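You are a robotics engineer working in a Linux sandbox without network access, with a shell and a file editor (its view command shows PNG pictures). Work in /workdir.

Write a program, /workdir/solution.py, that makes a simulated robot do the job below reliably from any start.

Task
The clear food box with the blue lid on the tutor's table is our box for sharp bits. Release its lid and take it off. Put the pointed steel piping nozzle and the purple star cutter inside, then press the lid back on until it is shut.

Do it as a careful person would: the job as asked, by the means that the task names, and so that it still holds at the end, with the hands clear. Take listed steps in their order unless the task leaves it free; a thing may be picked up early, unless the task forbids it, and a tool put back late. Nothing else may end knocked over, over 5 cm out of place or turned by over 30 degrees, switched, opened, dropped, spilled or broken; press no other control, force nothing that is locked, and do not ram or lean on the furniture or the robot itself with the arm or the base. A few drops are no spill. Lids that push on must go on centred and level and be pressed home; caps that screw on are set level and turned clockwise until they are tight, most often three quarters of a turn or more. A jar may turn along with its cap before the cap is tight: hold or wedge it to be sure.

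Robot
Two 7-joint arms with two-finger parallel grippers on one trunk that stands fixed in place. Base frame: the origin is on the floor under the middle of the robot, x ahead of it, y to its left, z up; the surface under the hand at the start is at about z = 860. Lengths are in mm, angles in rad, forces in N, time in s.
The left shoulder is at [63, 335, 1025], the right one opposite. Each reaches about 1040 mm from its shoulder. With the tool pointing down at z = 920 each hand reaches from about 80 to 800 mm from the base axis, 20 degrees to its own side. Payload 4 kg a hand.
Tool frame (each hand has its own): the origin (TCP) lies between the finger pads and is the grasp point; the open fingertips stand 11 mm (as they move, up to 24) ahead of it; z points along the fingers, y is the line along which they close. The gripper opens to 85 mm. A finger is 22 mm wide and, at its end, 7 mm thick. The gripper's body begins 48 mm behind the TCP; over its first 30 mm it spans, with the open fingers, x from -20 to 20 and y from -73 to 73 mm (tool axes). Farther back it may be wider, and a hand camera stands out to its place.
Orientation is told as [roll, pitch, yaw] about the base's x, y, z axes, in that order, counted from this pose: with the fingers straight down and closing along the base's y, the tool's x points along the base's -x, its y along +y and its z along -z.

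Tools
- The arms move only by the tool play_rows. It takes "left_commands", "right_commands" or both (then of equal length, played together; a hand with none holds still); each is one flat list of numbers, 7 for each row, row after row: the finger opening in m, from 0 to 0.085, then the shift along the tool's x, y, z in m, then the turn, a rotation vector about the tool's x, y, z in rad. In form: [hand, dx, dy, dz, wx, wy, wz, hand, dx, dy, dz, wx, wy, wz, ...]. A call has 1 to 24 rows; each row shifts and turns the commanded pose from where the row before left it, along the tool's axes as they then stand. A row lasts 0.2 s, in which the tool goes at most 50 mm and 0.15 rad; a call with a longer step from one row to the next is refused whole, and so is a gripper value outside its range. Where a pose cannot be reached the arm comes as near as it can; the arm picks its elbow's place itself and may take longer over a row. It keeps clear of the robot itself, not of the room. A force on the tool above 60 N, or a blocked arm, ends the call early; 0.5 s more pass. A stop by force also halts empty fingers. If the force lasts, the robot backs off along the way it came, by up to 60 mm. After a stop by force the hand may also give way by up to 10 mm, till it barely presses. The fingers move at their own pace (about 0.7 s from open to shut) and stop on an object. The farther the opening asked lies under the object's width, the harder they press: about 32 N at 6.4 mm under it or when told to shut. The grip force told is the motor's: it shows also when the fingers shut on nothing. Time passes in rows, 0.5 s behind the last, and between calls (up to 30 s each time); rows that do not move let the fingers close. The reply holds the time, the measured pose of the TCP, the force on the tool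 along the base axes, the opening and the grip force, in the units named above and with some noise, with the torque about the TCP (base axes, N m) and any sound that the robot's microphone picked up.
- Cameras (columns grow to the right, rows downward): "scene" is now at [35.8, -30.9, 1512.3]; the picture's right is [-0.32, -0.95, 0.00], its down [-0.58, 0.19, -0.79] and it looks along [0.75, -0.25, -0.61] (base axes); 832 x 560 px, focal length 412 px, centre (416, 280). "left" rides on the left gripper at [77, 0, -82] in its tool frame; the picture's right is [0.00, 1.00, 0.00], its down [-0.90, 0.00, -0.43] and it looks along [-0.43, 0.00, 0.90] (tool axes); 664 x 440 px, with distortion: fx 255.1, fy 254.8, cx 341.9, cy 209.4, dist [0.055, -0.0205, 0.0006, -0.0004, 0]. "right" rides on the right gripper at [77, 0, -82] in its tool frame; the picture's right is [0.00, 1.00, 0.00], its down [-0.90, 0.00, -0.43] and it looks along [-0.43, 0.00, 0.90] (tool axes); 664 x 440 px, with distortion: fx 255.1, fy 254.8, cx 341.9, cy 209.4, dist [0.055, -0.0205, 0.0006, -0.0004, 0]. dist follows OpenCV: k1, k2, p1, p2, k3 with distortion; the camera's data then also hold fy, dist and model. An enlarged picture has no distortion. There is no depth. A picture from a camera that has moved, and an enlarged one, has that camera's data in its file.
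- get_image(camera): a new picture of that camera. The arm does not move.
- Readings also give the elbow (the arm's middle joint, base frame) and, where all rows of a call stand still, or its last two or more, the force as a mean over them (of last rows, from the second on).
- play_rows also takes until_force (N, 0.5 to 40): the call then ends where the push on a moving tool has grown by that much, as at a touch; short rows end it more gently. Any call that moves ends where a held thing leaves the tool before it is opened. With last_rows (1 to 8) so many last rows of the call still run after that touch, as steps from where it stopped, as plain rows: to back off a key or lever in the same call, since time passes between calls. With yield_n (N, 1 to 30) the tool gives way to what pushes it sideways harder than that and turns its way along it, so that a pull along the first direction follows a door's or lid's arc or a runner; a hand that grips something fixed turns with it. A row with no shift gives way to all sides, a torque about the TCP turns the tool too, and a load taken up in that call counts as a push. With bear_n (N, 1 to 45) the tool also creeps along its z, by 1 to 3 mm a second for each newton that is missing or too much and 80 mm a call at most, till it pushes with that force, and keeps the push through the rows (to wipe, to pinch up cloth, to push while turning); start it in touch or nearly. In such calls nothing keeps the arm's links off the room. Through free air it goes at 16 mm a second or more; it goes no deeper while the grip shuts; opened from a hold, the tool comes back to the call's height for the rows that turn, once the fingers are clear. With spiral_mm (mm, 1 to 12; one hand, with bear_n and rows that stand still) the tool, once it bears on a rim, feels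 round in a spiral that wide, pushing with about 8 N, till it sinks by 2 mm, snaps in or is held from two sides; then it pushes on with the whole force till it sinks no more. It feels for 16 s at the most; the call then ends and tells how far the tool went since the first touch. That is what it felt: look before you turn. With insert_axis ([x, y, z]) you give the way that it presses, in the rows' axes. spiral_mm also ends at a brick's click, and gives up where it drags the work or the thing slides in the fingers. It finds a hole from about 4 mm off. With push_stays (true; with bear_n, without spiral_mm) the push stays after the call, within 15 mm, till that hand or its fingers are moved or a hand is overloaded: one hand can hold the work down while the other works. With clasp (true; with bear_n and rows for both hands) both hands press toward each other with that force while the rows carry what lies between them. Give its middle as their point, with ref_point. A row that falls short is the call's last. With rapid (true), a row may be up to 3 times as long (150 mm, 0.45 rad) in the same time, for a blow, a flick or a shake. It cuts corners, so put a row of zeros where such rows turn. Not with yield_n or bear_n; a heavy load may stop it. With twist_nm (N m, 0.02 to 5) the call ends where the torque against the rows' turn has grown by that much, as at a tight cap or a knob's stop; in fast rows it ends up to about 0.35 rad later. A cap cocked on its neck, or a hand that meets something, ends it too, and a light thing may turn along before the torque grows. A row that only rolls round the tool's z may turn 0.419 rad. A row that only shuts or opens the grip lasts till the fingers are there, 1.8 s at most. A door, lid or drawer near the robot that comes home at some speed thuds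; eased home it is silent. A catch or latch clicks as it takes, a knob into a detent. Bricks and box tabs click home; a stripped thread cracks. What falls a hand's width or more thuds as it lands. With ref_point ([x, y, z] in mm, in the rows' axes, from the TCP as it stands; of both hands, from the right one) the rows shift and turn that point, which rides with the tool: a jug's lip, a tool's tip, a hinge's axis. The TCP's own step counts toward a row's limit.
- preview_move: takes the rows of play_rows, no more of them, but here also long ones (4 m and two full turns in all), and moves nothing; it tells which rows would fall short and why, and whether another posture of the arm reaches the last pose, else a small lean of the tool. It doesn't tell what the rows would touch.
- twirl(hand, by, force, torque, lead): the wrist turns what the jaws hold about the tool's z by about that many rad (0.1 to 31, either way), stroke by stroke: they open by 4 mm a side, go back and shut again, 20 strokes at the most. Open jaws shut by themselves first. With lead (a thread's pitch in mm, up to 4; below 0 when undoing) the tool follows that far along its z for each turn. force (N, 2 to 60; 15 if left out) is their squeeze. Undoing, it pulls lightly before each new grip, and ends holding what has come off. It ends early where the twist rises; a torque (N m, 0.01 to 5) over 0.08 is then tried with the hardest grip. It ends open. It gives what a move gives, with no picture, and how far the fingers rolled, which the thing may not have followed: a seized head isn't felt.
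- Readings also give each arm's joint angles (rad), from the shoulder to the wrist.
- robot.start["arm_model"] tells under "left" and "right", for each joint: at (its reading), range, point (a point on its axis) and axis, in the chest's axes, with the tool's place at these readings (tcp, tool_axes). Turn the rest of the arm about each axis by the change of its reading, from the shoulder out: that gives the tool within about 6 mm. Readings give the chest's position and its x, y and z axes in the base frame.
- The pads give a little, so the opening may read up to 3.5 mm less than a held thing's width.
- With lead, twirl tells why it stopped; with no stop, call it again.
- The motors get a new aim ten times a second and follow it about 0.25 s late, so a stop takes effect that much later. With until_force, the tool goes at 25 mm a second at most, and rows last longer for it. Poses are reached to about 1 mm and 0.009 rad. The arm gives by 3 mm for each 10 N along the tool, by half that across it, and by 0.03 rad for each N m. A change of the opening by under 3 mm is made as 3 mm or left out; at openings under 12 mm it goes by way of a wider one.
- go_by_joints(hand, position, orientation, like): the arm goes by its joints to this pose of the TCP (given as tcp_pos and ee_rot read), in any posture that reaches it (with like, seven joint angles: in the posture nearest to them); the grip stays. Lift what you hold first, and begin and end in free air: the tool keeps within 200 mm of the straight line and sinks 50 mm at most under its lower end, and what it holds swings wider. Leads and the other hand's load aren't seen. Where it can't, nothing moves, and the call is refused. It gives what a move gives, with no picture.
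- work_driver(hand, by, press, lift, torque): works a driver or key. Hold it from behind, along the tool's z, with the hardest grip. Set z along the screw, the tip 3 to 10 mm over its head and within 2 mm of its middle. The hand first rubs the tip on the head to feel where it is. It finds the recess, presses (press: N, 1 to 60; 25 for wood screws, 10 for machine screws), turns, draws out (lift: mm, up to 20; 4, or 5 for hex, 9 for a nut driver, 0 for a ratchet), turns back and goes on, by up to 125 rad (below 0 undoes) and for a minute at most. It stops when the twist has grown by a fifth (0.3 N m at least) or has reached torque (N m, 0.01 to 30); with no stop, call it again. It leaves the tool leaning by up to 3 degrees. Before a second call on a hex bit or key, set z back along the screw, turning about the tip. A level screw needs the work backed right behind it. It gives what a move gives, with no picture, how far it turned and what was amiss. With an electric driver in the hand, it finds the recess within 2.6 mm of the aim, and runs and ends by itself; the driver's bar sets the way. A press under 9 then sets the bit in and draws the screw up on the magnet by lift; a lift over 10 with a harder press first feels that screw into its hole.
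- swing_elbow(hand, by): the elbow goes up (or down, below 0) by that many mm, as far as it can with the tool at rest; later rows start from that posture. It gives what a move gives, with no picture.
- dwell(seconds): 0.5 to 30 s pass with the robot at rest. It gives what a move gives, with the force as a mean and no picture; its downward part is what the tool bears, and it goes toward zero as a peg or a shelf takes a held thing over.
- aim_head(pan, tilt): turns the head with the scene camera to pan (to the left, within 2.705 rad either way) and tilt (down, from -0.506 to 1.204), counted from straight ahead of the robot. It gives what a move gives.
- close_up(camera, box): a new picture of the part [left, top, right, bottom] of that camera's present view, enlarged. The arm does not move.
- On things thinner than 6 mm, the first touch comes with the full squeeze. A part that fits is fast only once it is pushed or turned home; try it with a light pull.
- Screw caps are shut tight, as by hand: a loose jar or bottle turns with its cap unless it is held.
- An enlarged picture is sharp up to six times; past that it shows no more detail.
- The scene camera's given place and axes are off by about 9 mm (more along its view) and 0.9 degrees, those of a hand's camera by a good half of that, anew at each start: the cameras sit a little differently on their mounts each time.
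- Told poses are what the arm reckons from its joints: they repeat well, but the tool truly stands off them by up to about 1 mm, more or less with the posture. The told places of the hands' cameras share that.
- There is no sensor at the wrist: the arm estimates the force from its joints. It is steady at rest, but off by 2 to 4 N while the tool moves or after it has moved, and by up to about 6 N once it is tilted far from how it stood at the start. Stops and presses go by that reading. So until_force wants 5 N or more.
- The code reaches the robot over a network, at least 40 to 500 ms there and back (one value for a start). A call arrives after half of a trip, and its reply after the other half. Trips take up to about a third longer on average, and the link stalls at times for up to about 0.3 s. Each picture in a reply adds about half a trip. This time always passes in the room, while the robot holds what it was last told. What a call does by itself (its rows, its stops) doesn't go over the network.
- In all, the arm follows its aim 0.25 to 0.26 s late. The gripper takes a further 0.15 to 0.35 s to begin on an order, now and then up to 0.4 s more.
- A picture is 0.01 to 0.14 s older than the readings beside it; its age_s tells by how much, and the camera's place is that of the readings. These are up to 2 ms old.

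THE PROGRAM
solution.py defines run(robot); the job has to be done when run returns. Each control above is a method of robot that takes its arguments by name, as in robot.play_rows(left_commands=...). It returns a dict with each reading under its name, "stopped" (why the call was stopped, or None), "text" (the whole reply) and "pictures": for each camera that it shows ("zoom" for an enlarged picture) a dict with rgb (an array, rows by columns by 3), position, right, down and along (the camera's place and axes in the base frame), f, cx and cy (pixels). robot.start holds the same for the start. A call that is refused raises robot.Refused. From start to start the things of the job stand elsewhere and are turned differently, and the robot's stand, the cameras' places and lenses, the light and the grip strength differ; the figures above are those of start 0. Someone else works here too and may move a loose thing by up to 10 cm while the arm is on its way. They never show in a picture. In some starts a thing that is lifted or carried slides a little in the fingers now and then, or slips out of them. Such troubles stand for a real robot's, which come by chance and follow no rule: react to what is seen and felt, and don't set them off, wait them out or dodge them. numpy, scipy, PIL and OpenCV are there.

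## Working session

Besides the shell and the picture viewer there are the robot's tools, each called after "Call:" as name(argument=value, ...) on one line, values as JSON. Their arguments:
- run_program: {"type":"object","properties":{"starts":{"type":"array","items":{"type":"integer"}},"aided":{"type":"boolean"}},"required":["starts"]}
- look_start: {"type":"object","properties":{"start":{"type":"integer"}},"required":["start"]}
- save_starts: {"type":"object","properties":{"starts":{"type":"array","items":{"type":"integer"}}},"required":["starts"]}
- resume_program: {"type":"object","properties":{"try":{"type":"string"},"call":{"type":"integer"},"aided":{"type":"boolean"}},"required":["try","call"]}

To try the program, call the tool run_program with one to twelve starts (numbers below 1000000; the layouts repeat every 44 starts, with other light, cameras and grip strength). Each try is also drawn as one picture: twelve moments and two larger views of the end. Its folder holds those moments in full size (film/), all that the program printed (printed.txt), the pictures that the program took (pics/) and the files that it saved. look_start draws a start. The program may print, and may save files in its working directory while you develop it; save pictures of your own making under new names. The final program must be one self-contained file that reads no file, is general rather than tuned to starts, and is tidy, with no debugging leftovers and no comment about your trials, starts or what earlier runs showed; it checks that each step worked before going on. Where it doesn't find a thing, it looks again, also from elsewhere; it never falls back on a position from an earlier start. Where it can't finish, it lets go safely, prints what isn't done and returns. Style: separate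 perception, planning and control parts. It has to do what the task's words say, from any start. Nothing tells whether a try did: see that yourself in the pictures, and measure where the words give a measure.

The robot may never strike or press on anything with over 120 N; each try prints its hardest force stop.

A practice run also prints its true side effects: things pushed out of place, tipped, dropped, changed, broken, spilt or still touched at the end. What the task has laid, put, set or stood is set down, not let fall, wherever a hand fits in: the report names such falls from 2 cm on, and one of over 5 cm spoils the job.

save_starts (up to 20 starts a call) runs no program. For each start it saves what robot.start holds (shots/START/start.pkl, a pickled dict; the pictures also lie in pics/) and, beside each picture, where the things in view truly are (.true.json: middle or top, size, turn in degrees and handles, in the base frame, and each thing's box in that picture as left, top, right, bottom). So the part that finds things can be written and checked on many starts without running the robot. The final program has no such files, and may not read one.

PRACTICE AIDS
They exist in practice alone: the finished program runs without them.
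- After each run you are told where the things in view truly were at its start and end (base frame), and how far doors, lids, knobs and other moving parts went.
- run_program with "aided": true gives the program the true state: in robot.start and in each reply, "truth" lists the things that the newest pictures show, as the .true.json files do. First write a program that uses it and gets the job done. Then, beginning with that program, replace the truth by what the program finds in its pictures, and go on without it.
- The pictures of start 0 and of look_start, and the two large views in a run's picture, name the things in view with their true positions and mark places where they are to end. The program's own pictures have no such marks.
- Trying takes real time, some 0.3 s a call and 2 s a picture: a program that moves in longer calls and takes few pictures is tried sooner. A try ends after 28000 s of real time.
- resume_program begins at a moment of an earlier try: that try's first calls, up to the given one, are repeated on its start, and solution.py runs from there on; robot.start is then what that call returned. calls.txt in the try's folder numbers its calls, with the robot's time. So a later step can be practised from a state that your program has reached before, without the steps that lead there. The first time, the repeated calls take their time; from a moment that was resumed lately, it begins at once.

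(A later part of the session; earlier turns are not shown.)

```bash
cd /workdir; cat src/a_geometry.py; cat dev/debug.py; cat dev/seatchaos.py; cat dev/state.py
```

```text
"""Open the clear food box, put the piping nozzle and the star cutter in, and shut it again.

Lengths are in mm, angles in rad, and poses are 4 x 4 matrices in the base frame. The parts are:
geometry, perception, planning, control, and the job that ties them together.
"""
import itertools
import re
from dataclasses import dataclass, replace
from functools import partial

import cv2
import numpy as np
from scipy.optimize import least_squares
from scipy.spatial.transform import Rotation

# =====================================================================================
# Geometry
# =====================================================================================

HANDS = ('left', 'right')
SHARP_BITS = ('nozzle', 'star')
TABLE_Z = 860.0
UP = np.array([0.0, 0.0, 1.0])
FINGERS_DOWN = np.diag([-1.0, 1.0, -1.0])


class Trouble(Exception):
    """A step could not be done."""


def other_hand(hand):
    return HANDS[1 - HANDS.index(hand)]


def pose(position=(0, 0, 0), axes=None):
    T = np.eye(4)
    T[:3, 3] = position
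    if axes is not None:
        T[:3, :3] = axes
    return T


def turn(x=0.0, y=0.0, z=0.0):
    """The pose that only turns, by this rotation vector."""
    return pose(axes=Rotation.from_rotvec([x, y, z]).as_matrix())


def shift(x=0.0, y=0.0, z=0.0):
    return pose((x, y, z))


def nudge(step):
    """The pose of a shift and a rotation vector, given as six numbers."""
    return shift(*step[:3]) @ turn(*step[3:])


def step_of(T):
    return np.r_[T[:3, 3], Rotation.from_matrix(T[:3, :3]).as_rotvec()]


def inverse(T):
    return pose(-T[:3, :3].T @ T[:3, 3], T[:3, :3].T)


def apply(T, points):
    return points @ T[:3, :3].T + T[:3, 3]


def upright(x, y, z, yaw=0.0):
    return shift(x, y, z) @ turn(z=yaw)


def yaw_of(T):
    return np.arctan2(T[1, 0], T[0, 0])


def tilt_of(T):
    return np.arccos(np.clip(T[2, 2], -1, 1))


def apart(A, B):
    """Distance and angle between two poses."""
    step = step_of(inverse(A) @ B)
    return np.linalg.norm(step[:3]), np.linalg.norm(step[3:])


def levelled(T, z):
    """The level pose at the same place, z over the table."""
    return upright(*T[:2, 3], TABLE_Z + z, yaw_of(T))


def turned_like(T, other, symmetry):
    """Of the poses in which a symmetric thing looks the same, the one nearest to another pose."""
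    pitch = 2 * np.pi / symmetry
    return T @ turn(z=np.round(yaw_of(inverse(T) @ other) / pitch) * pitch)


def aim(heading, dip, roll=0.0):
    """Tool axes with the fingers pointing along a heading, dip under the horizontal.

    At roll 0 the fingers close horizontally and the camera rides on top.
    """
    along = np.array([np.cos(heading) * np.cos(dip), np.sin(heading) * np.cos(dip), -np.sin(dip)])
    closing = np.array([np.sin(heading), -np.cos(heading), 0.0])
    return pose(axes=np.column_stack([np.cross(closing, along), closing, along])) @ turn(z=roll)


def rounded_outline(half_length, half_width, radius, z, segments=6):
    """The corners of a rounded rectangle whose length lies along x."""
    points = []
    for quarter, (sx, sy) in enumerate([(1, 1), (-1, 1), (-1, -1), (1, -1)]):
        for angle in (quarter + np.linspace(0, 1, segments + 1)) * np.pi / 2:
            points.append([sx * (half_length - radius) + radius * np.cos(angle),
                           sy * (half_width - radius) + radius * np.sin(angle), z])
    return np.array(points)


def rounded_distance(points, half_length, half_width, radius):
    """Signed distance in the plane from a rounded rectangle."""
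    x = np.abs(points[..., 0]) - (half_length - radius)
    y = np.abs(points[..., 1]) - (half_width - radius)
    return np.hypot(np.maximum(x, 0), np.maximum(y, 0)) + np.minimum(np.maximum(x, y), 0) - radius


def cuboid(xs, ys, zs):
    return np.array(list(itertools.product(xs, ys, zs)), float)


def filled(xs, ys, zs, spacing):
    return cuboid(*(np.linspace(low, high, int(np.ceil((high - low) / spacing)) + 1)
                    for low, high in (xs, ys, zs)))


def stations(starts, ends, count):
    """Evenly spread poses from each start to each end, both included."""
    share = np.linspace(0, 1, count + 1)[:, None]
    turns = Rotation.from_matrix(starts[:, :3, :3].swapaxes(1, 2) @ ends[:, :3, :3]).as_rotvec()
    turned = Rotation.from_rotvec((turns[:, None] * share).reshape(-1, 3)).as_matrix()
    poses = np.repeat(starts[:, None], count + 1, 1)
    poses[..., :3, :3] = poses[..., :3, :3] @ turned.reshape(len(starts), -1, 3, 3)
    poses[..., :3, 3] += (ends - starts)[:, None, :3, 3] * share
    return poses


def raised(poses, by):
    poses = np.array(poses)
    poses[..., 2, 3] += by
    return poses


def star_petals():
    spokes = np.arange(-3, 4)
    radius = (STAR_RADIUS - 0.9) * (1 - np.abs(spokes) / 6)
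    angle = spokes * np.pi / 15
    flat = np.vstack([[0, 0], np.column_stack([radius * np.cos(angle), radius * np.sin(angle)])])
    petal = np.array([[x, y, z] for x, y in flat for z in (0, STAR_HEIGHT)])
    return [apply(turn(z=k * STAR_PITCH), petal) for k in range(5)]


# The things. Each has its origin under its middle; the lid's lies at its skirt's lower edge.
# A shape is a list of convex parts, each given by its corners.
TABLE_HALF = np.array([300.0, 500.0])
RIM_Z, BOX_FLOOR_Z = 61.0, 4.0
LID_SHUT_Z, LID_RESTING_Z, LID_PARKED_Z = 51.0, 53.0, 10.0
LID_HALF_WIDTH, LID_DISH_Z = 49.0, 13.0
STAR_RADIUS, STAR_HEIGHT, STAR_PITCH = 27.2, 20.0, 2 * np.pi / 5
ICING_Z, LYING_ICING_X, LYING_ICING_Z = 24.5, 15.0, 9.0
FLANGE, FLANGE_WIDTH, FLANGE_Z = (81.0, 45.0, 25.6), 6.5, 59.5

LID_SHAPE = [np.vstack([rounded_outline(84.8, 48.75, 29.4, z) for z in (0, 15.4)])]
LID_FLAPS = [cuboid([side * 83.3, side * 86.3], [-25, 25], [-LID_PARKED_Z, 10]) for side in (1, -1)]
STAR_SHAPE = star_petals()
ON_TWO_TIPS = pose((0, -STAR_HEIGHT / 2, 22), [[0, 1, 0], [0, 0, 1], [1, 0, 0]])
TIPPED_STAR_SHAPE = [apply(ON_TWO_TIPS, petal) for petal in STAR_SHAPE]
CAKE_SHAPE = [np.vstack([rounded_outline(r, r, r, z) for z in (0, top)])
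              for r, top in [(122, 12), (100, 185), (68, 262)]]


@dataclass
class Scene:
    """What is known of the table: the poses of the things, None while one is not found.

    tipped names the nozzle if it lies on its side, and the star if it stands on two of its tips.
    boxed names the sharp bits that are in the box.
    """
    table: np.ndarray = None
    box: np.ndarray = None
    lid: np.ndarray = None
    nozzle: np.ndarray = None
    star: np.ndarray = None
    cookie: np.ndarray = None
    cake: np.ndarray = None
    tipped: frozenset = frozenset()
    boxed: frozenset = frozenset()

    def slide(self, name, way):
        """Shift the lid or the box, with all that goes along."""
        for thing in moving_with(self, name):
            setattr(self, thing, shift(*way) @ getattr(self, thing))


def over_box(scene, T, margin=0.0):
    """Whether a thing's origin lies within the box's opening, seen from above."""
    return rounded_distance(apply(inverse(scene.box), T[:3, 3]), 75, 39, 20) < margin


def lid_is_parked(scene):
    return scene.lid[2, 3] < TABLE_Z + LID_PARKED_Z + 20 and tilt_of(scene.lid) < 0.14


def lid_leans(scene):
    """Whether the lid stands on the table and leans against the box."""
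    return tilt_of(scene.lid) > 0.14 and over_box(scene, scene.lid, 60) and not over_box(scene, scene.lid)


def over_lid(scene, T, margin=0.0):
    """Whether a thing's origin lies within the outline of the lid, which is off the box."""
    outside = rounded_distance(apply(inverse(scene.lid), T[:3, 3]), 85, 49, 29)
    return outside < margin and not over_box(scene, scene.lid)


def lid_covers(scene, name):
    """Whether the lid has come to lie on the table where a sharp bit was last seen."""
    bit = getattr(scene, name) if name in SHARP_BITS else None
    return bit is not None and bit[2, 3] < TABLE_Z + LID_PARKED_Z and over_lid(scene, bit, 10)


def moving_with(scene, name):
    """The things that go along when the lid or the box slides over the table."""
    if name == 'lid':
        return ['lid']
    known = [thing for thing in ('box', 'lid', *SHARP_BITS) if getattr(scene, thing) is not None]
    return [thing for thing in known if over_box(scene, getattr(scene, thing))]


def lid_is_seated(lid, most_tilt=0.06):
    """Whether the lid's skirt is down over the rim all round."""
    return tilt_of(lid) < most_tilt and abs(lid[2, 3] - TABLE_Z - LID_SHUT_Z) < 7


# ---- development only
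import builtins, time, traceback, sys
np.set_printoptions(suppress=True, precision=1, linewidth=200)
_log = open('log.txt', 'w')
_clock = [0.0]
def log(*a): builtins.print('%6.1f' % _clock[0], *a, file=_log, flush=True)
def print(*a):
    log('PRINT', *a); builtins.print(str(a[0])[:150])
def fmt(T):
    if T is None: return 'None'
    return '(%.1f %.1f %.1f y%.1f t%.1f)' % (*T[:3, 3], np.degrees(yaw_of(T)), np.degrees(tilt_of(T)))
_truth = {}
_NAMES = {'food box': 'box', 'used piping nozzle': 'nozzle', 'star cookie cutter': 'star', 'lid': 'lid'}
_ncall = [0]
_call = Body.call
def call(self, control, **kw):
    reply = _call(self, control, **kw); _clock[0] = reply.get('clock', _clock[0]); _ncall[0] += 1
    T = reply.get('truth')
    if T:
        for t in (T.get('things', T) if isinstance(T, dict) else T):
            if t['name'] in _NAMES: _truth[_NAMES[t['name']]] = (t['centre'], t.get('yaw'), t.get('tilt'), round(_clock[0]))
    h = kw.get('hand') or next((x for x in HANDS if x + '_commands' in kw), None)
    extra = [l for l in reply['text'].split('\n') if not l.startswith(('left_', 'right_', 'chest', 'head ', 'clock', 'stopped')) and 'allow a turn' not in l and l.strip()]
    if h:
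        log('   #%d' % _ncall[0], control[:4], h[0], len(kw.get(h + '_commands', [])) // 7, {k: v for k, v in kw.items() if k in ('until_force', 'bear_n')} or '', reply[h + '_tcp_pos'], reply[h + '_ee_rot'], 'F', reply[h + '_contact_force'], 'M', reply[h + '_moment'], 'gap', reply[h + '_finger_gap'], ('STOP ' + reply['stopped'][:90]) if reply['stopped'] else '', [e[:120] for e in extra] or '')
    return reply
Body.call = call
def wrap(cls, name, show=None):
    f = getattr(cls, name)
    def g(self, *a, **k):
        if show is None: log('>>', name, *[x for x in a if isinstance(x, str)], '#%d' % _ncall[0])
        r = f(self, *a, **k)
        if show: show(self, r, *a, **k)
        return r
    setattr(cls, name, g)
for _n in 'hook_lid seat_lid open_box make_room take_lid park_lid lay_lid_down put_lid_on press_lid slide prepare_route set_aside put_in let_go search survey set_down'.split(): wrap(Job, _n)
wrap(Tracker, 'locate', lambda s, r, name, view: log(' = ', name, view.camera, r and fmt(getattr(s.scene, name)), 'TIPPED' if name in s.scene.tipped else '', 'truth', _truth.get(name)))
wrap(Tracker, 'lid_in_hand', lambda s, r, hand, grip: log(' =  in hand', step_of(grip @ inverse(r)) * [1, 1, 1, 57.3, 57.3, 57.3], fmt(s.body.tool(hand) @ inverse(r)), _truth.get('lid')))
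wrap(Job, 'begin', lambda s, r, *a, **k: log(' -  plan', r.hand, 'cost %.1f' % r.cost, fmt(r.spot), r.postures[0].round(2).tolist(), s.body.posture(r.hand).round(2).tolist()))
_solve = solve_mount
def solve_mount(*a, **k):
    r = _solve(*a, **k); log(' =  mount', step_of(r[0]) * [1, 1, 1, 1000, 1000, 1000], fmt(r[1]), 'misfit %.2f' % r[2], [round(float(s.support), 2) for s in a[0]], _truth.get('lid')); return r
_fit = fit_outline
_spot_box = spot_box
def spot_box(*a):
    r = _spot_box(*a); _supports.append(round(float(r[1]), 2)); return r
def fit_outline(view, image, shape, *a, **k):
    r = _fit(view, image, shape, *a, **k); _supports.append(round(float(r.support), 2)); return r
_supports = []
for _n in ('lid', 'box', 'star'):
    def _show(s, r, *a, _n=_n, **k):
        log('      fit', _n, _supports[-3:]); _supports.clear()
    wrap(Eyes, _n, _show)
_meet = meeting_point
def meeting_point(rays):
    r = _meet(rays); log('      icing', r[0], '%.1f' % r[1]); return r
import pickle, copy
_meta = []
_vinit = View.__init__
def _vi(self, camera, picture, *a):
    _vinit(self, camera, picture, *a); self.key = int(np.asarray(picture['rgb']).astype(np.int64).sum())
    if _meta and _open[0]: _meta[-1]['zoom_keys'].append(self.key)
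View.__init__ = _vi
_open = [False]
def _record(kind, eyes, view, **kw):
    sc = eyes.scene
    _meta.append(dict(kind=kind, key=view.key, zoom_keys=[], camera=view.camera, told=view.told, f=view.f, mount=eyes.mounts[view.camera], scene=dict(vars(sc)), truth=copy.deepcopy(_truth), t=_clock[0], **kw))
    pickle.dump(_meta, open('meta.pkl', 'wb'))
for _n in ('lid', 'box', 'star', 'icing'):
    def _mk(_n, f):
        def g(self, view, *a):
            _record(_n, self, view, args=a if _n != 'star' else (0,)); _open[0] = True
            try: return f(self, view, *a)
            finally:
                _open[0] = False; pickle.dump(_meta, open('meta.pkl', 'wb'))
        return g
    setattr(Eyes, _n, _mk(_n, getattr(Eyes, _n)))
_run = run
def run(robot):
    t = time.process_time()
    try: _run(robot)
    except BaseException:
        log(traceback.format_exc()); raise
    log('END cpu %.0f calls %d' % (time.process_time() - t, _ncall[0]))
# deliberately bad seating, several rounds in one run
ATTEMPTS = 8
_rng=[None]
_hook=Job.hook_lid
_spoil=[True]
def hook_lid(self, plan):
    if _spoil[0]:
        r=_rng[0]; e=(r.choice([-1,1])*r.uniform(0,3.5), r.uniform(-6,1), r.uniform(-1,2.5), r.choice([-1,1])*r.uniform(0.0,0.06))
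        log('   ## spoil',np.round(e,2).tolist()); _spoil[0]=False
        plan=replace(plan,spot=plan.spot@upright(*e))
    return _hook(self,plan)
Job.hook_lid=hook_lid
for _n in ('rub_home','press'):
    def _sh(s,r,*a,_n=_n,**k): log('   ##',_n,s.sounds[-1:])
    wrap(Body,_n,_sh)
def _run(robot):
    job=Job(robot); _rng[0]=np.random.default_rng(int(abs(robot.start['left_tcp_pos'][0])*10))
    job.work(); 
    for k in range(ROUNDS):
        if job.undone(): break
        log('   ## round',k,_truth.get('box')); _spoil[0]=True
        try: job.open_box()
        except Trouble as t: log('   ## trouble',t); job.let_go()
        job.work()
    print(str(job.undone()))
ROUNDS=5
"""state.py run time: code that rebuilds the job's knowledge at that time, for resume_program"""
import pickle,sys,numpy as np
M=pickle.load(open('/workdir/runs/%s/meta.pkl'%sys.argv[1],'rb')); t=float(sys.argv[2])
m={x['camera']:x['mount'].tolist() for x in M}
S=[x for x in M if x['t']<=t+.1][-1]['scene']
print('''
def restored(robot, boxed=(), lid_shut=False, holding=None):
    job=Job(robot); job.tracker.unmeasured=[]; job.body.sounds=[] if lid_shut else ['pop']; job.scene.boxed=frozenset(boxed)
    job.eyes.mounts.update({k:np.array(v) for k,v in %r.items()})
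    for k,v in %r.items(): setattr(job.scene,k,np.array(v))
    job.scene.tipped=%r
    for h in HANDS: job.body.openings[h]=0 if h==holding else round(job.body.gap(h))
    return job
'''%(m,{k:v.tolist() for k,v in S.items() if isinstance(v,np.ndarray)},S['tipped']))
```

```bash
cd /workdir; cat src/c_planning.py
```

```text
# =====================================================================================
# Planning
# =====================================================================================

WIDE_OPEN = 85.0
WRIST_BEHIND_TCP = 309.5
STOWED = np.array([-0.7, 0.1, 0.0, 1.2, 0.0, 1.7, 0.0])
CARRY_Z = 84.0
PINCH_DIP = 0.6
LID_JAWS = 29.0
OUTLOOKS = [(0.0, 1.15), (0.0, 0.6), (1.1, 0.8), (-1.1, 0.8)]  # heading and dip; glare differs between them


class Arm:
    """The kinematics of one arm, for many postures at a time."""

    def __init__(self, start, hand):
        model = start['arm_model'][hand]
        chest = pose(start['chest position'], np.array(start['chest axes']).T)
        self.at, self.range = np.array(model['at']), np.array(model['range'])
        self.points = apply(chest, np.array(model['point']))
        axes = np.array(model['axis']) @ chest[:3, :3].T
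        self.axes = axes / np.linalg.norm(axes, axis=1, keepdims=True)
        self.cross = np.cross(np.eye(3), self.axes[:, None])
        self.tool = chest @ pose(model['tcp'], np.array(model['tool_axes']).T)
        self.shoulder = np.r_[self.points[0, :2], self.points[1, 2]]

    def forward(self, postures):
        """The tool's poses, and a point on each joint's axis with that axis."""
        T = np.tile(np.eye(4), (len(postures), 1, 1))
        joint = T.copy()
        points, axes = [], []
        for point, axis, cross, angle in zip(self.points, self.axes, self.cross, (postures - self.at).T):
            points.append(T[:, :3, :3] @ point + T[:, :3, 3])
            axes.append(T[:, :3, :3] @ axis)
            angle = angle[:, None, None]
            joint[:, :3, :3] = np.eye(3) + np.sin(angle) * cross + (1 - np.cos(angle)) * (cross @ cross)
            joint[:, :3, 3] = point - joint[:, :3, :3] @ point
            T = T @ joint
        return T @ self.tool, np.stack(points, 1), np.stack(axes, 1)

    def track(self, postures, goals, rounds, free=np.ones(7)):
        """Least joint motion towards the goals. Returns the postures and which ones got there."""
        for _ in range(rounds):
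            tools, points, axes = self.forward(postures)
            turns = Rotation.from_matrix(goals[:, :3, :3] @ tools[:, :3, :3].swapaxes(1, 2)).as_rotvec()
            errors = np.hstack([(goals - tools)[:, :3, 3] / 300, turns])
            slopes = np.concatenate([np.cross(axes, tools[:, None, :3, 3] - points) / 300, axes], 2)
            slopes *= free[:, None]
            damped = slopes.swapaxes(1, 2) @ slopes + 1e-3 * np.eye(6)
            steps = (slopes @ np.linalg.solve(damped, errors[..., None]))[..., 0]
            postures = postures + steps / np.maximum(1, np.abs(steps).max(1, keepdims=True) / 0.5)
        return postures, np.linalg.norm(errors, axis=1) < 0.01

    def postures_for(self, goals):
        """Six postures for each goal: three places of the elbow, the wrist either way round."""
        toward = wrist_of(goals) - self.shoulder
        seeds = np.tile([0, 0.5, 0, 1.3, 0, 1.1, 0], (len(goals), 3, 1))
        seeds[..., 0] = np.arctan2(toward[:, 1], toward[:, 0])[:, None] * self.axes[0, 2]
        seeds[..., 2] = [-0.5, 0, 0.5]
        seeds, goals = seeds.reshape(-1, 7), np.repeat(goals, 3, 0)
        roll = self.forward(seeds)[0][:, :3, :3].swapaxes(1, 2) @ goals[:, :3, :3]
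        seeds[:, 6] = np.arctan2(roll[:, 1, 0] - roll[:, 0, 1], roll[:, 0, 0] + roll[:, 1, 1])
        seeds[:, 6] *= np.sign(self.axes[6] @ self.tool[:3, 2])
        postures = self.track(seeds, goals, 18, free=np.array([1, 1, 0, 1, 1, 1, 1]))[0]
        flipped = postures * [1, 1, 1, 1, 1, -1, 1] + [0, 0, 0, 0, np.pi, 0, np.pi]
        return (np.stack([postures, flipped], 1).reshape(-1, 6, 7) + np.pi) % (2 * np.pi) - np.pi

    def links(self, postures):
        """Middles of balls that fill the upper arm and the forearm."""
        points = self.forward(postures.reshape(-1, 7))[1]
        share = np.linspace(0, 1, 6)[:, None]
        balls = [points[:, None, a] * (1 - share) + points[:, None, b] * share for a, b in [(2, 3), (3, 5)]]
        return np.concatenate(balls, 1).reshape(*postures.shape[:-1], -1, 3)

    def strain(self, paths):
        """How awkward each path of postures is; endless where it comes to a joint's stop."""
        slack = np.minimum(paths - self.range[:, 0], self.range[:, 1] - paths).min((1, 2))
        wrist_bend = np.abs(paths[..., 5]).min(1)
        travel = np.abs(np.diff(paths, axis=1)).sum((1, 2))
        cost = (2 * np.exp(-slack / 0.15) + 1.5 * np.exp(-wrist_bend / 0.15) + 0.04 * travel
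                + 0.2 * np.abs(paths[..., 2]).max(1))
        return np.where(slack > 0.07, cost, np.inf)


def wrist_of(tools):
    return tools[..., :3, 3] - WRIST_BEHIND_TCP * tools[..., :3, 2]


def fingertip_ahead(opening):
    return np.sqrt(57 ** 2 - (opening / 2 - 6) ** 2) - 32.7


def hand_balls(opening):
    """The gripper, its camera and the wrist, as rows of x, y, z and radius in the tool's frame."""
    half, tip = opening / 2, fingertip_ahead(opening)
    rungs = [(11, half, half + 7, tip), (11, half, half + 7, tip - 7)]
    rungs += [(11 + 3 * (back > 30), half, half + 13.5, tip - back) for back in (12, 19, 26, 33, 40)]
    rungs += [(14, half + 4, half + 23, tip - 45), (19, half + 6, half + 32.5, tip - 50),
              (19, 30, half / 2 + 50, tip / 2 - 60), (19, 30, max(66, half + 28), -70), (19, 30, 58, -92)]
    finger = np.vstack([cuboid([-x, 0, x], [inner, outer], [z]) for x, inner, outer, z in rungs])
    points = np.vstack([finger, finger * [1, -1, 1],
                        filled((-20, 20), (-30, 30), (-92, -48), 22),
                        filled((64, 97), (-14, 14), (-119, -80), 20),
                        filled((-55, -30), (-20, 20), (-126, -87), 25),
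                        filled((40, 78), (-46, 46), (-173, -139), 35)])
    wrist = [[0, 0, -z, 42 + 6 * (z > 180)] for z in (125, 160, 200, 240, 280, 310)]
    return np.vstack([np.pad(points, ((0, 0), (0, 1))), wrist])


def body_balls(name, scene):
    """A carried thing, in its own frame."""
    if name == 'lid':
        points = np.vstack([filled((-70, 70), (-49, 49), (0, 17), 18),
                            filled((-86, 86), (-25, 25), (-10, 10), 22)])
    elif name == 'star':
        points = np.vstack(TIPPED_STAR_SHAPE if name in scene.tipped else STAR_SHAPE)
    elif name in scene.tipped:
        points = np.vstack([cuboid([-14, 8], [-11, 11], [0, 22]), cuboid([30], [-5, 5], [0, 12])])
    else:
        points = np.vstack([rounded_outline(12, 12, 12, z, 2) for z in (0, 25)] + [[0, 0, 46]])
    return np.pad(points, ((0, 0), (0, 1)))


def slab(half_length, half_width, radius, low, high, x=0.0):
    def distance(points):
        side = rounded_distance(points - np.float32([x, 0, 0]), half_length, half_width, radius)
        cap = np.maximum(points[..., 2] - high, low - points[..., 2])
        return np.hypot(np.maximum(side, 0), np.maximum(cap, 0)) + np.minimum(np.maximum(side, cap), 0)
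    return distance


def drum(radius, high):
    return slab(radius, radius, radius, -50, high)


def box_walls(points):
    """Distance to everything under the rim that is not the inside of the open box."""
    flare = 6 * np.clip(points[..., 2] / RIM_Z, 0, 1)
    side, cap = flare - rounded_distance(points, 69, 32.5, 17), points[..., 2] - RIM_Z
    return np.hypot(np.maximum(side, 0), np.maximum(cap, 0)) + np.minimum(np.maximum(side, cap), 0)


def obstacles(scene, other_arm=None):
    """For each thing: its pose, the distance functions of its parts, and the berth it is given."""
    standing = [drum(12, 6), drum(10.5, 18), drum(8.5, 44)]
    nozzle = [slab(23, 12, 8, -50, 24, x=8)] if 'nozzle' in scene.tipped else standing
    star = slab(STAR_RADIUS, 10, 1, -50, 50) if 'star' in scene.tipped else drum(STAR_RADIUS, STAR_HEIGHT)
    things = {
        'table': (scene.table, [lambda points: points[..., 2]], 0),
        'rail': (scene.table, [slab(24, 510, 0, -50, 88, x=-290), slab(50, 135, 0, -50, 34, x=-240),
                               slab(34, 135, 0, -50, 80, x=-256)], 2),
        'trunk': (shift(x=-40), [slab(140, 130, 60, 0, 1700)], 0),
        'cake': (scene.cake, [drum(132, 13), drum(112, 195), drum(80, 270)], 4),
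        'cookie': (scene.cookie, [drum(36, 9)], 4),
        'box': (scene.box, [slab(74, 38, 20, -50, 28), slab(81, 45, 25, 28, RIM_Z)], 2),
        'walls': (scene.box, [box_walls], 0),
        'lid': (scene.lid, [slab(86, 49, 27, -10, 17)], 2),
        'star': (scene.star, [star], 2),
        'nozzle': (scene.nozzle, nozzle, 2),
    }
    if other_arm is not None:
        balls = [lambda points, ball=ball: np.linalg.norm(points - ball[:3], axis=-1) - ball[3]
                 for ball in other_arm]
        things['arm'] = (pose(), balls, 10)
    return {name: entry for name, entry in things.items() if entry[0] is not None}


def obstacles_for(scene, name):
    """What is in the way of a thing that is moved. Bits in the box or under the lid do not hinder the lid."""
    things = obstacles(replace(scene, **{name: None}))
    if name != 'lid':
        return things
    return {other: entry for other, entry in things.items()
            if not (lid_covers(scene, other) or other in SHARP_BITS and over_box(scene, entry[0]))}


def clearances(things, middles, radii):
    """For each thing, the room left between it and each set of balls. middles: sets x balls x 3."""
    rooms = []
    for T, parts, berth in things:
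        local = apply(inverse(T).astype(np.float32), middles.astype(np.float32).reshape(-1, 3))
        distance = np.min([part(local) for part in parts], 0).reshape(middles.shape[:2])
        rooms.append((distance - radii).min(1) - berth)
    return np.array(rooms)


def swept(tools, balls):
    """The balls of a body at each of its poses. tools: sets x poses x 4 x 4."""
    middles = balls[:, :3] @ tools[..., :3, :3].swapaxes(-1, -2) + tools[..., None, :3, 3]
    return middles.reshape(len(tools), -1, 3), np.tile(balls[:, 3], tools.shape[1])


@dataclass
class Leg:
    """One straight stretch of a route; near names the things that the hand is meant to come close to."""
    opening: float
    near: tuple = ()
    steps: int = 2
    loaded: bool = False
    in_box: bool = False


@dataclass
class Plan:
    """A route for one hand, with the arm's posture at each of its poses.

    choice is its number among the routes on offer, grip the tool's pose in the frame of the thing
    taken, spot the pose in which that is to end, and slide the way that it is slid over the table.
    """
    hand: str
    poses: np.ndarray
    postures: np.ndarray
    cost: float
    choice: int
    opening: float
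    grip: np.ndarray = None
    spot: np.ndarray = None
    slide: np.ndarray = (0.0, 0.0, 0.0)


@dataclass
class Grips:
    """The ways to take a thing, in its own frame.

    Each way has four tool poses: to look from, close by, gripping, and drawn back after letting
    go. turns are the turns that leave the thing looking the same.
    """
    ways: np.ndarray
    costs: np.ndarray
    turns: np.ndarray
    opening: float
    width: float
    release: float

    def as_held(self, held):
        """The one way left to a hand that has the thing already, with the tool at held in its frame."""
        way = self.ways[np.abs(self.ways[:, 2, :3, :3] - held[:3, :3]).sum((1, 2)).argmin()]
        ways = np.array([[held, held, held, way[3] @ inverse(way[2]) @ held]])
        return replace(self, ways=ways, costs=np.zeros(1), turns=np.eye(4)[None])


def top_grips(contact, overlap, headings, symmetry, opening, width, tilts, look_rolls=(0.0,)):
    """Grips from above, leaning about the line along which the fingers close."""
    ways, costs = [], []
    for heading, tilt, roll in itertools.product(headings, tilts, look_rolls):
        tool = shift(*contact) @ aim(heading, np.pi / 2 - tilt) @ shift(z=overlap - fingertip_ahead(width))
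        fingertip_edge = contact[2] - overlap * np.cos(tilt) - 11 * abs(np.sin(tilt))
        tool = raised(tool, max(0, 1.5 - fingertip_edge))
        ways.append([tool @ shift(z=-100) @ turn(z=roll), tool @ shift(z=-50), tool, raised(tool, CARRY_Z)])
        costs.append(5 * tilt ** 2 - 0.4 * tilt + 3 * abs(np.sin(heading)))
    turns = np.array([turn(z=k * 2 * np.pi / symmetry) for k in range(symmetry)])
    return Grips(np.array(ways), np.array(costs), turns, opening, width, width + 6)


def pinch_pose(roll):
    """The tool across the lid's long edge: one finger under the skirt, one on the rim."""
    tool = shift(y=-LID_HALF_WIDTH) @ aim(np.pi / 2, PINCH_DIP) @ shift(x=10.3, z=-18.3)
    return tool @ turn(z=roll)


def grips_for(name, scene):
    tilts = np.array([-0.45, -0.3, -0.15, 0, 0.15, 0.25, 0.35, 0.45, 0.55])
    both_ways, stereo = (0, np.pi), (-0.9, 0.9)
    if name == 'star' and name in scene.tipped:
        return top_grips((0, 0, 33), 9, both_ways, 2, 42, STAR_HEIGHT, tilts)
    if name == 'star':
        between_two_tips = (STAR_RADIUS * np.cos(STAR_PITCH), 0, 14)
        return top_grips(between_two_tips, 4.5, both_ways, 5, 70, 52, tilts)
    if name == 'nozzle' and name in scene.tipped:
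        headings = [way + askew for way in both_ways for askew in (-0.4, 0, 0.4)]
        return top_grips((0, 0, 10), 5.5, headings, 1, 40, 19, tilts, stereo)
    if name == 'nozzle':
        return top_grips((0, 0, 22), 0, (0,), 18, 38, 15, tilts, stereo)
    ways = []
    for roll in (-np.pi / 2, np.pi / 2):
        tool = pinch_pose(roll)
        beside = shift(y=-20, z=2) @ tool
        ways.append([beside @ shift(z=-75), beside, tool, beside])
    return Grips(np.array(ways), np.zeros(2), np.array([turn(), turn(z=np.pi)]), 22, 21, 22)


def picking(thing, body, grips):
    """For each turn of a thing and each way to take it, the poses: look, close by, grip, lifted."""
    underside = apply(thing, body[:, :3])[:, 2].min() - body[:, 2].min()
    picks = (thing @ grips.turns)[:, None, None] @ grips.ways[:, :3]
    return np.concatenate([picks, raised(picks[:, :, 2:], TABLE_Z + CARRY_Z - underside)], 2)


def placing(spots, grips, hooked):
    """For each spot and each way to hold a thing, the poses: over the spot, set down, drawn back."""
    places = spots[:, None, None] @ grips.ways[:, [2, 2, 3]]
    places[:, :, 0, 2, 3] += TABLE_Z + CARRY_Z - spots[:, None, 2, 3]
    if hooked:
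        places[:, :, :2] = hooking(spots)[:2].swapaxes(0, 1)[:, None] @ grips.ways[:, 2:3]
    return places


def transfer_legs(scene, name, grips, to_box):
    """The stretches between the poses of picking and placing, and what each may come near."""
    thing, lid = getattr(scene, name), name == 'lid'
    from_box = ('box',) if lid and not lid_is_parked(scene) and over_box(scene, thing, 60) else ()
    source = ('table', 'lid') if not lid and over_lid(scene, thing) else ('table', *from_box)
    target = ('table', 'box') if lid and to_box else ('table',)
    in_box = to_box and not lid
    return [Leg(grips.opening, from_box, 2), Leg(grips.opening, source, 3), Leg(grips.width, source, 2),
< truncated lines 309-390 >
... [[]] + [[middle + lift * up] for lift in (0.15, 0.3, 0.5)]
        options += [[now + lift * up, goal + lift * up] for lift in (0.2, 0.4, 0.6)] + [[STOWED]]
        rooms = []
        for option in options:
            stops = [now, *option, goal]
            path = np.vstack([np.linspace(a, b, 20) for a, b in zip(stops, stops[1:])])
            room = np.minimum(clearances(things, *swept(arm.forward(path)[0][:, None], hand_balls(opening))),
                              clearances(things, arm.links(path), 55)).min(0)
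            if room.min() > min(30, 0.85 * room[0], 0.85 * room[-1], room[0] - 1, room[-1] - 1):
                return stops[1:]
            rooms.append((room.min(), stops[1:]))
        room, stops = max(rooms, key=lambda entry: entry[0])
        return stops if room > 5 else None

    def views(self, scene, target, stances, hands=HANDS, outlook=OUTLOOKS[0]):
        """Poses that point a hand at a target, one for each stance: a distance and a roll."""
        wanted = aim(*outlook)[:3, 2]
        routes, costs = [], []
        for heading, dip in itertools.product(np.radians(np.arange(-180, 180, 15)), (0.6, 0.8, 1.0, 1.15, 1.3)):
            tool = shift(*target) @ aim(heading, dip)
            routes.append([tool @ shift(z=-distance) @ turn(z=roll) for distance, roll in stances])
            costs.append(3 * np.sum((tool[:3, 2] - wanted) ** 2))
        routes = np.array(routes)
        legs = [Leg(WIDE_OPEN, steps=4)] * len(stances)
        routes, things = np.concatenate([routes, routes[:, -1:]], 1), obstacles(scene)
        for name, (T, parts, berth) in things.items():
            things[name] = T, parts, berth + 20
        return best_of(self.choose(hand, routes, costs + self.crowding(hand, routes, legs, things), legs, things)
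                       for hand in hands)

    def hold(self, scene, hand, way=np.zeros(3)):
        """The route on which a hand takes the box low down at one end and slides it a way.

        A grip that is far askew bears on the box's rounded corner; it will only do for sliding.
        """
        routes, costs, most = [], [], 4 if way.any() else 2
        for end, askew, dip in itertools.product((0, np.pi), np.arange(-most, most + 1) * 0.04, (0.45, 0.52)):
            fingertips = scene.box @ turn(z=end) @ shift(x=-48, z=16)
            tool = fingertips @ aim(askew, dip) @ shift(z=-fingertip_ahead(77))
            onto = np.array([raised(tool @ shift(z=-85), 35), tool @ shift(z=-65), tool])
            routes.append([*onto, *(shift(*way) @ onto[::-1])])
            costs.append(15 * abs(askew) + 3 * (dip - 0.45))
        close = ('table', *moving_with(scene, 'box'))
        legs = [Leg(WIDE_OPEN)] + [Leg(WIDE_OPEN, close, 4)] * 4
        return self.choose(hand, np.array(routes), np.array(costs), legs, obstacles(scene))

    def pinch(self, scene, hand, other_arm):
        """The route on which a hand takes the shut lid by its edge and lifts it."""
        seats = scene.lid @ np.array([turn(), turn(), turn(z=np.pi), turn(z=np.pi)])
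        grips = np.array([pinch_pose(roll) for roll in (-np.pi / 2, np.pi / 2)] * 2)
        tools = seats @ grips
        routes = np.array([[tool @ shift(z=-80), tool @ shift(z=-45), tool, *(unhooking(seat) @ grip)]
                           for tool, seat, grip in zip(tools, raised(seats, 2), grips)])
        legs = [Leg(60), Leg(40, ('box', 'lid'), 3)] + [Leg(21, ('box', 'lid'), 1)] * 3
        plan = self.choose(hand, routes, np.zeros(len(grips)), legs, obstacles(scene, other_arm))
        return plan and replace(plan, opening=40, grip=grips[plan.choice])

    def arm_balls(self, hand, posture):
        """A coarse body of one arm, for the other one to keep clear of."""
        arm = self.arms[hand]
        tool = arm.forward(posture[None])[0][0]
        body = np.array([[0, y, z, 22] for y in (-52, 52) for z in (-5, -35, -65)]
                        + [[0, 0, -80, 42], [80, 0, -100, 28], [50, -25, -156, 35], [50, 25, -156, 35]]
                        + [[0, 0, -z, 48] for z in (130, 190, 250)], float)
        body[:, :3] = apply(tool, body[:, :3])
        return np.vstack([body, np.pad(arm.links(posture), ((0, 0), (0, 1)), constant_values=55)])

    def opening(self, scene):
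        """The plans of the hand that holds the box and of the one that lifts the lid, or None."""
        pairs = []
        for holder, lifter in (HANDS, HANDS[::-1]):
            hold = self.hold(scene, holder)
            pinch = hold and self.pinch(scene, lifter, self.arm_balls(holder, hold.postures[2]))
            if pinch:
                pairs.append((hold, pinch))
        return min(pairs, key=lambda pair: pair[0].cost + pair[1].cost, default=None)

    def transfer(self, scene, name, spots, spot_costs, to_box=False, hands=HANDS, held=None, snug=False):
        """The route that takes a thing and sets it on one of the spots.

        Its poses: look, close by, grip, lifted, over the spot, set down, drawn back. With held (the
        tool's pose in the thing's frame) the hand has the thing already and starts where it is.
        With snug the fingers open only just wide enough.
        """
        grips = grips_for(name, scene)
        if snug:
            grips = replace(grips, opening=(grips.opening + grips.width) / 2)
        things, legs = obstacles_for(scene, name), transfer_legs(scene, name, grips, to_box)
        if held is not None:
            grips = grips.as_held(held)
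            legs[:3] = [Leg(grips.width, tuple(set(things) - {'trunk'}), 1)] * 3
        body, in_tool = body_balls(name, scene), np.linalg.inv(grips.ways[:, 2])
        picks = picking(getattr(scene, name), body, grips)
        places = placing(spots, grips, hooked=to_box and name == 'lid')
        turning = np.arccos(np.clip((getattr(scene, name) @ grips.turns)[:, :3, 0] @ spots[:, :3, 0].T, -1, 1))
        turning_costs = np.where(turning < 2.8, 0.2 * turning, np.inf)
        letting_go = replace(legs[4], steps=1, loaded=not legs[4].in_box)

        def part_costs(hand, parts, part_legs):
            load = body, np.tile(in_tool, (len(parts), 1, 1))
            flat = parts.reshape(-1, *parts.shape[2:])
            return self.crowding(hand, flat, part_legs, things, load).reshape(parts.shape[:2])

        def route_of(hand):
            pick_costs = part_costs(hand, picks, legs[:3]) + grips.costs
            if not np.isfinite(pick_costs).any():
                return None
            place_costs = part_costs(hand, places[:, :, 1:], [letting_go]) + spot_costs[:, None]
            costs = pick_costs[:, None] + place_costs + turning_costs[..., None]
            side, spot, way = np.unravel_index(np.argsort(costs, axis=None)[:600], costs.shape)
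            routes = np.concatenate([picks[side, way], places[spot, way]], 1)
            plan = self.choose(hand, routes, costs[side, spot, way], legs, things,
                               (body, in_tool[way]), held is not None)
            return plan and replace(plan, opening=LID_JAWS if name == 'lid' else grips.opening,
                                    grip=grips.ways[way[plan.choice], 2], spot=spots[spot[plan.choice]])

        return best_of(map(route_of, hands))

    def to_box(self, scene, name, hands=HANDS, held=None):
        """The route into or onto the box; where the hand does not fit down to the floor, as deep as it does."""
        spots, costs = spots_in_box(scene, name)
        ways = [(0, False)] if name == 'lid' else itertools.product((0, 7, 14, 21, 28), (False, True))
        return first_of(self.transfer(scene, name, raised(spots, short), costs, True, hands, held, snug)
                        for short, snug in ways)

    def aside(self, scene, name, hands=HANDS, held=None, **wishes):
        """The route that takes a thing to a free place on the table."""
        spots, costs = spots_on_table(scene, name, **wishes)
        return first_of(self.transfer(scene, name, spots, costs, False, hands, held, snug)
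                        for snug in (False, True))

    def halfway(self, scene, name):
        """The route to a place on the table from which a thing can be taken on to the box."""
        plan = self.aside(scene, name, near=scene.box)
        return plan and self.to_box(replace(scene, **{name: plan.spot}), name) and plan

    def press(self, scene, way=np.zeros(3)):
        """The route on which shut fingers come down on the lid's middle and slide it a way."""
        routes, costs = [], []
        for heading, tilt in itertools.product(np.radians(range(-180, 180, 20)), np.arange(5) * 0.15):
            middle = shift(*apply(scene.lid, LID_DISH_Z * UP))
            tool = middle @ aim(heading, np.pi / 2 - tilt) @ shift(z=-fingertip_ahead(0))
            over = raised(tool @ shift(z=-40), 63)
            routes.append([over, raised(tool, 20), raised(tool, -3), shift(*way) @ tool, shift(*way) @ over])
            costs.append(4 * (tilt - 0.15) ** 2)
        legs = [Leg(0)] + [Leg(0, ('lid', 'box', 'table'), 3)] * 3
        plan = best_of(self.choose(hand, np.array(routes), np.array(costs), legs, obstacles(scene))
                       for hand in HANDS)
        return plan and replace(plan, opening=WIDE_OPEN)

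    def slide(self, scene, name, route):
        """The route that slides the lid or the box to where a route that is wanted becomes possible."""
        for way in ways_to_slide(scene, name)[:20]:
            after = replace(scene)
            after.slide(name, way)
            if name == 'lid':
                after.lid = levelled(after.lid, LID_PARKED_Z)
                plan = self.press(scene, way)
            else:
                plan = best_of(self.hold(scene, hand, way) for hand in HANDS)
            if plan and route(after):
                return replace(plan, slide=way)
        return None


def best_of(plans):
    return min(filter(None, plans), key=lambda plan: plan.cost, default=None)


def first_of(plans):
    return next(filter(None, plans), None)


def lid_jaws_shift(tool):
    """The shift that keeps the lower finger in its place when the jaws open from the lid's edge."""
    return shift(y=np.sign(tool[2, 1]) * (LID_JAWS - 21) / 2)


def hinged(seat, stages):
    """Poses of the lid near a seat. Each stage: its gripped edge's y and z from there, and its tilt."""
    return np.array([seat @ shift(y=y - 46, z=z) @ turn(x=tilt) @ shift(y=46) for y, z, tilt in stages])


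def unhooking(lid):
    """The lid's way off the box: far edge up, drawn back until the finger clears the rim, lifted."""
    seat = upright(*apply(lid, np.array([0, -46, 0])), yaw_of(lid)) @ shift(y=46)
    return hinged(seat, [(1.5, 3, 0.27), (-8, 3, 0.27), (-8, 31, 0.27)])


def hooking(seat):
    """The lid's way onto the box: over it, near edge down, pushed snug, half down, level, seated.

    The lid has next to no play. It keeps pushing the box a little, which centres the box under it.
    """
    return hinged(seat, [(-8, 31, 0.27), (-8, 1.5, 0.27), (2, 1.5, 0.27), (3, 2, 0.14), (8, 2.5, 0),
                         (8.5, 0, -0.02)])


def under_skirt(lid, tool):
    """The pose in which the open jaws' lower finger lies under the skirt, as low as a table lets it."""
    place = np.sign(apply(inverse(lid), tool[:3, 3])[1]) * (LID_HALF_WIDTH + 3.5)
    return pose(apply(lid, np.array([0, place, 20.5])), tool[:3, :3])


def spots_in_box(scene, name):
    """The nozzle goes to an end, which leaves the middle to the star and the wider grip on it."""
    if name == 'lid':
        rows = [(0, 0, LID_RESTING_Z, yaw, 0) for yaw in (0, np.pi)]
    elif name == 'star':
        rows = [(x, y, BOX_FLOOR_Z, side * np.pi / 2 + askew, 0) for x in (-24, -16, -12, -7, 0, 7, 12, 16, 24)
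                for y in (-5, 0, 5) for side in (-1, 1) for askew in (-0.12, 0, 0.12)]
    else:
        rows = [(end * x, y, BOX_FLOOR_Z, quarter * np.pi / 2 + askew, abs(50 - x) / 8) for end in (-1, 1)
                for x in (30, 36, 41, 46, 50) for y in (-14, 0, 14) for quarter in range(4)
                for askew in (-0.35, 0, 0.35)]
    return np.array([scene.box @ upright(*row[:4]) for row in rows]), np.array([row[4] for row in rows], float)


def spots_on_table(scene, name, near=None, keep_free=None):
    """Free places for a thing; the nearer, and the more room they leave around others, the better."""
    thing = getattr(scene, name)
    reach, z = (75, LID_PARKED_Z) if name == 'lid' else (28, 0.0)
    yaws = np.radians(range(-150, -29, 20) if name == 'lid' else range(0, 360, 45))
    places = apply(scene.table, plane_grid(TABLE_HALF - reach - 30, 35.0).reshape(-1, 3))
    others = obstacles(replace(scene, **{name: None}))
    rooms = {other: clearances([others[other]], places[:, None] + 10 * UP, reach)[0]
             for other in others if other not in ('table', 'walls')}
    costs = np.linalg.norm(places - (thing if near is None else near)[:3, 3], axis=1) / 200
    for other, room in rooms.items():
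        wanted = {'star': 70, 'nozzle': 70, 'box': 45 if name == 'lid' else 80, 'cake': 60}.get(other, 15)
        costs += np.where(room < 5, np.inf, 4 * np.maximum(1 - room / wanted, 0))
    if keep_free is not None:
        low = keep_free[keep_free[:, 2] < TABLE_Z + 70, :2]
        costs[np.linalg.norm(places[:, None, :2] - low, axis=-1).min(1) < reach + 25] = np.inf
    best = np.argsort(costs)[:min(np.isfinite(costs).sum(), 400 // len(yaws))]
    spots = [upright(*place[:2], TABLE_Z + z, yaw) for place in places[best] for yaw in yaws]
    return np.array(spots), np.repeat(costs[best], len(yaws))


def ways_to_slide(scene, name):
    """Short ways that the lid or the box can slide without meeting anything; the best ones first."""
    thing = getattr(scene, name)
    others = obstacles(replace(scene, **dict.fromkeys(moving_with(scene, name))))
    others = [entry for other, entry in others.items() if other not in ('table', 'walls')]
    ways = np.array([[length * np.cos(angle), length * np.sin(angle), 0]
                     for length in (45, 80, 120) for angle in np.radians(np.arange(0, 360, 22.5))])
    outline = np.vstack([along_polygon(rounded_outline(86, 49, 27, z), 10)[0] for z in (5, 30)])
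    paths = apply(levelled(thing, 0), outline) + ways[:, None, None] * np.linspace(0, 1, 9)[:, None, None]
    rooms = clearances(others, paths.reshape(-1, len(outline), 3), 0).reshape(len(others), len(ways), -1)
    free = (rooms > np.minimum(rooms[..., :1], 4) - 1).all((0, 2)) & (rooms[..., -1] > 5).all(0)
    free &= (rounded_distance(apply(inverse(scene.table), paths[:, -1]), *TABLE_HALF, 0) < -5).all(1)
    if name == 'lid' and lid_leans(scene):
        free &= np.abs(ways @ thing[:3, 2]) < 0.25 * np.sin(tilt_of(thing)) * np.linalg.norm(ways, axis=1)
    out_of_easy_reach = np.linalg.norm(thing[:2, 3] + ways[:, :2] - [660, 0], axis=1)
    costs = np.linalg.norm(ways, axis=1) / 100 + out_of_easy_reach / 100 + 3 * np.exp(-rooms[..., -1] / 30).sum(0)
    return ways[free][costs[free].argsort()]
```

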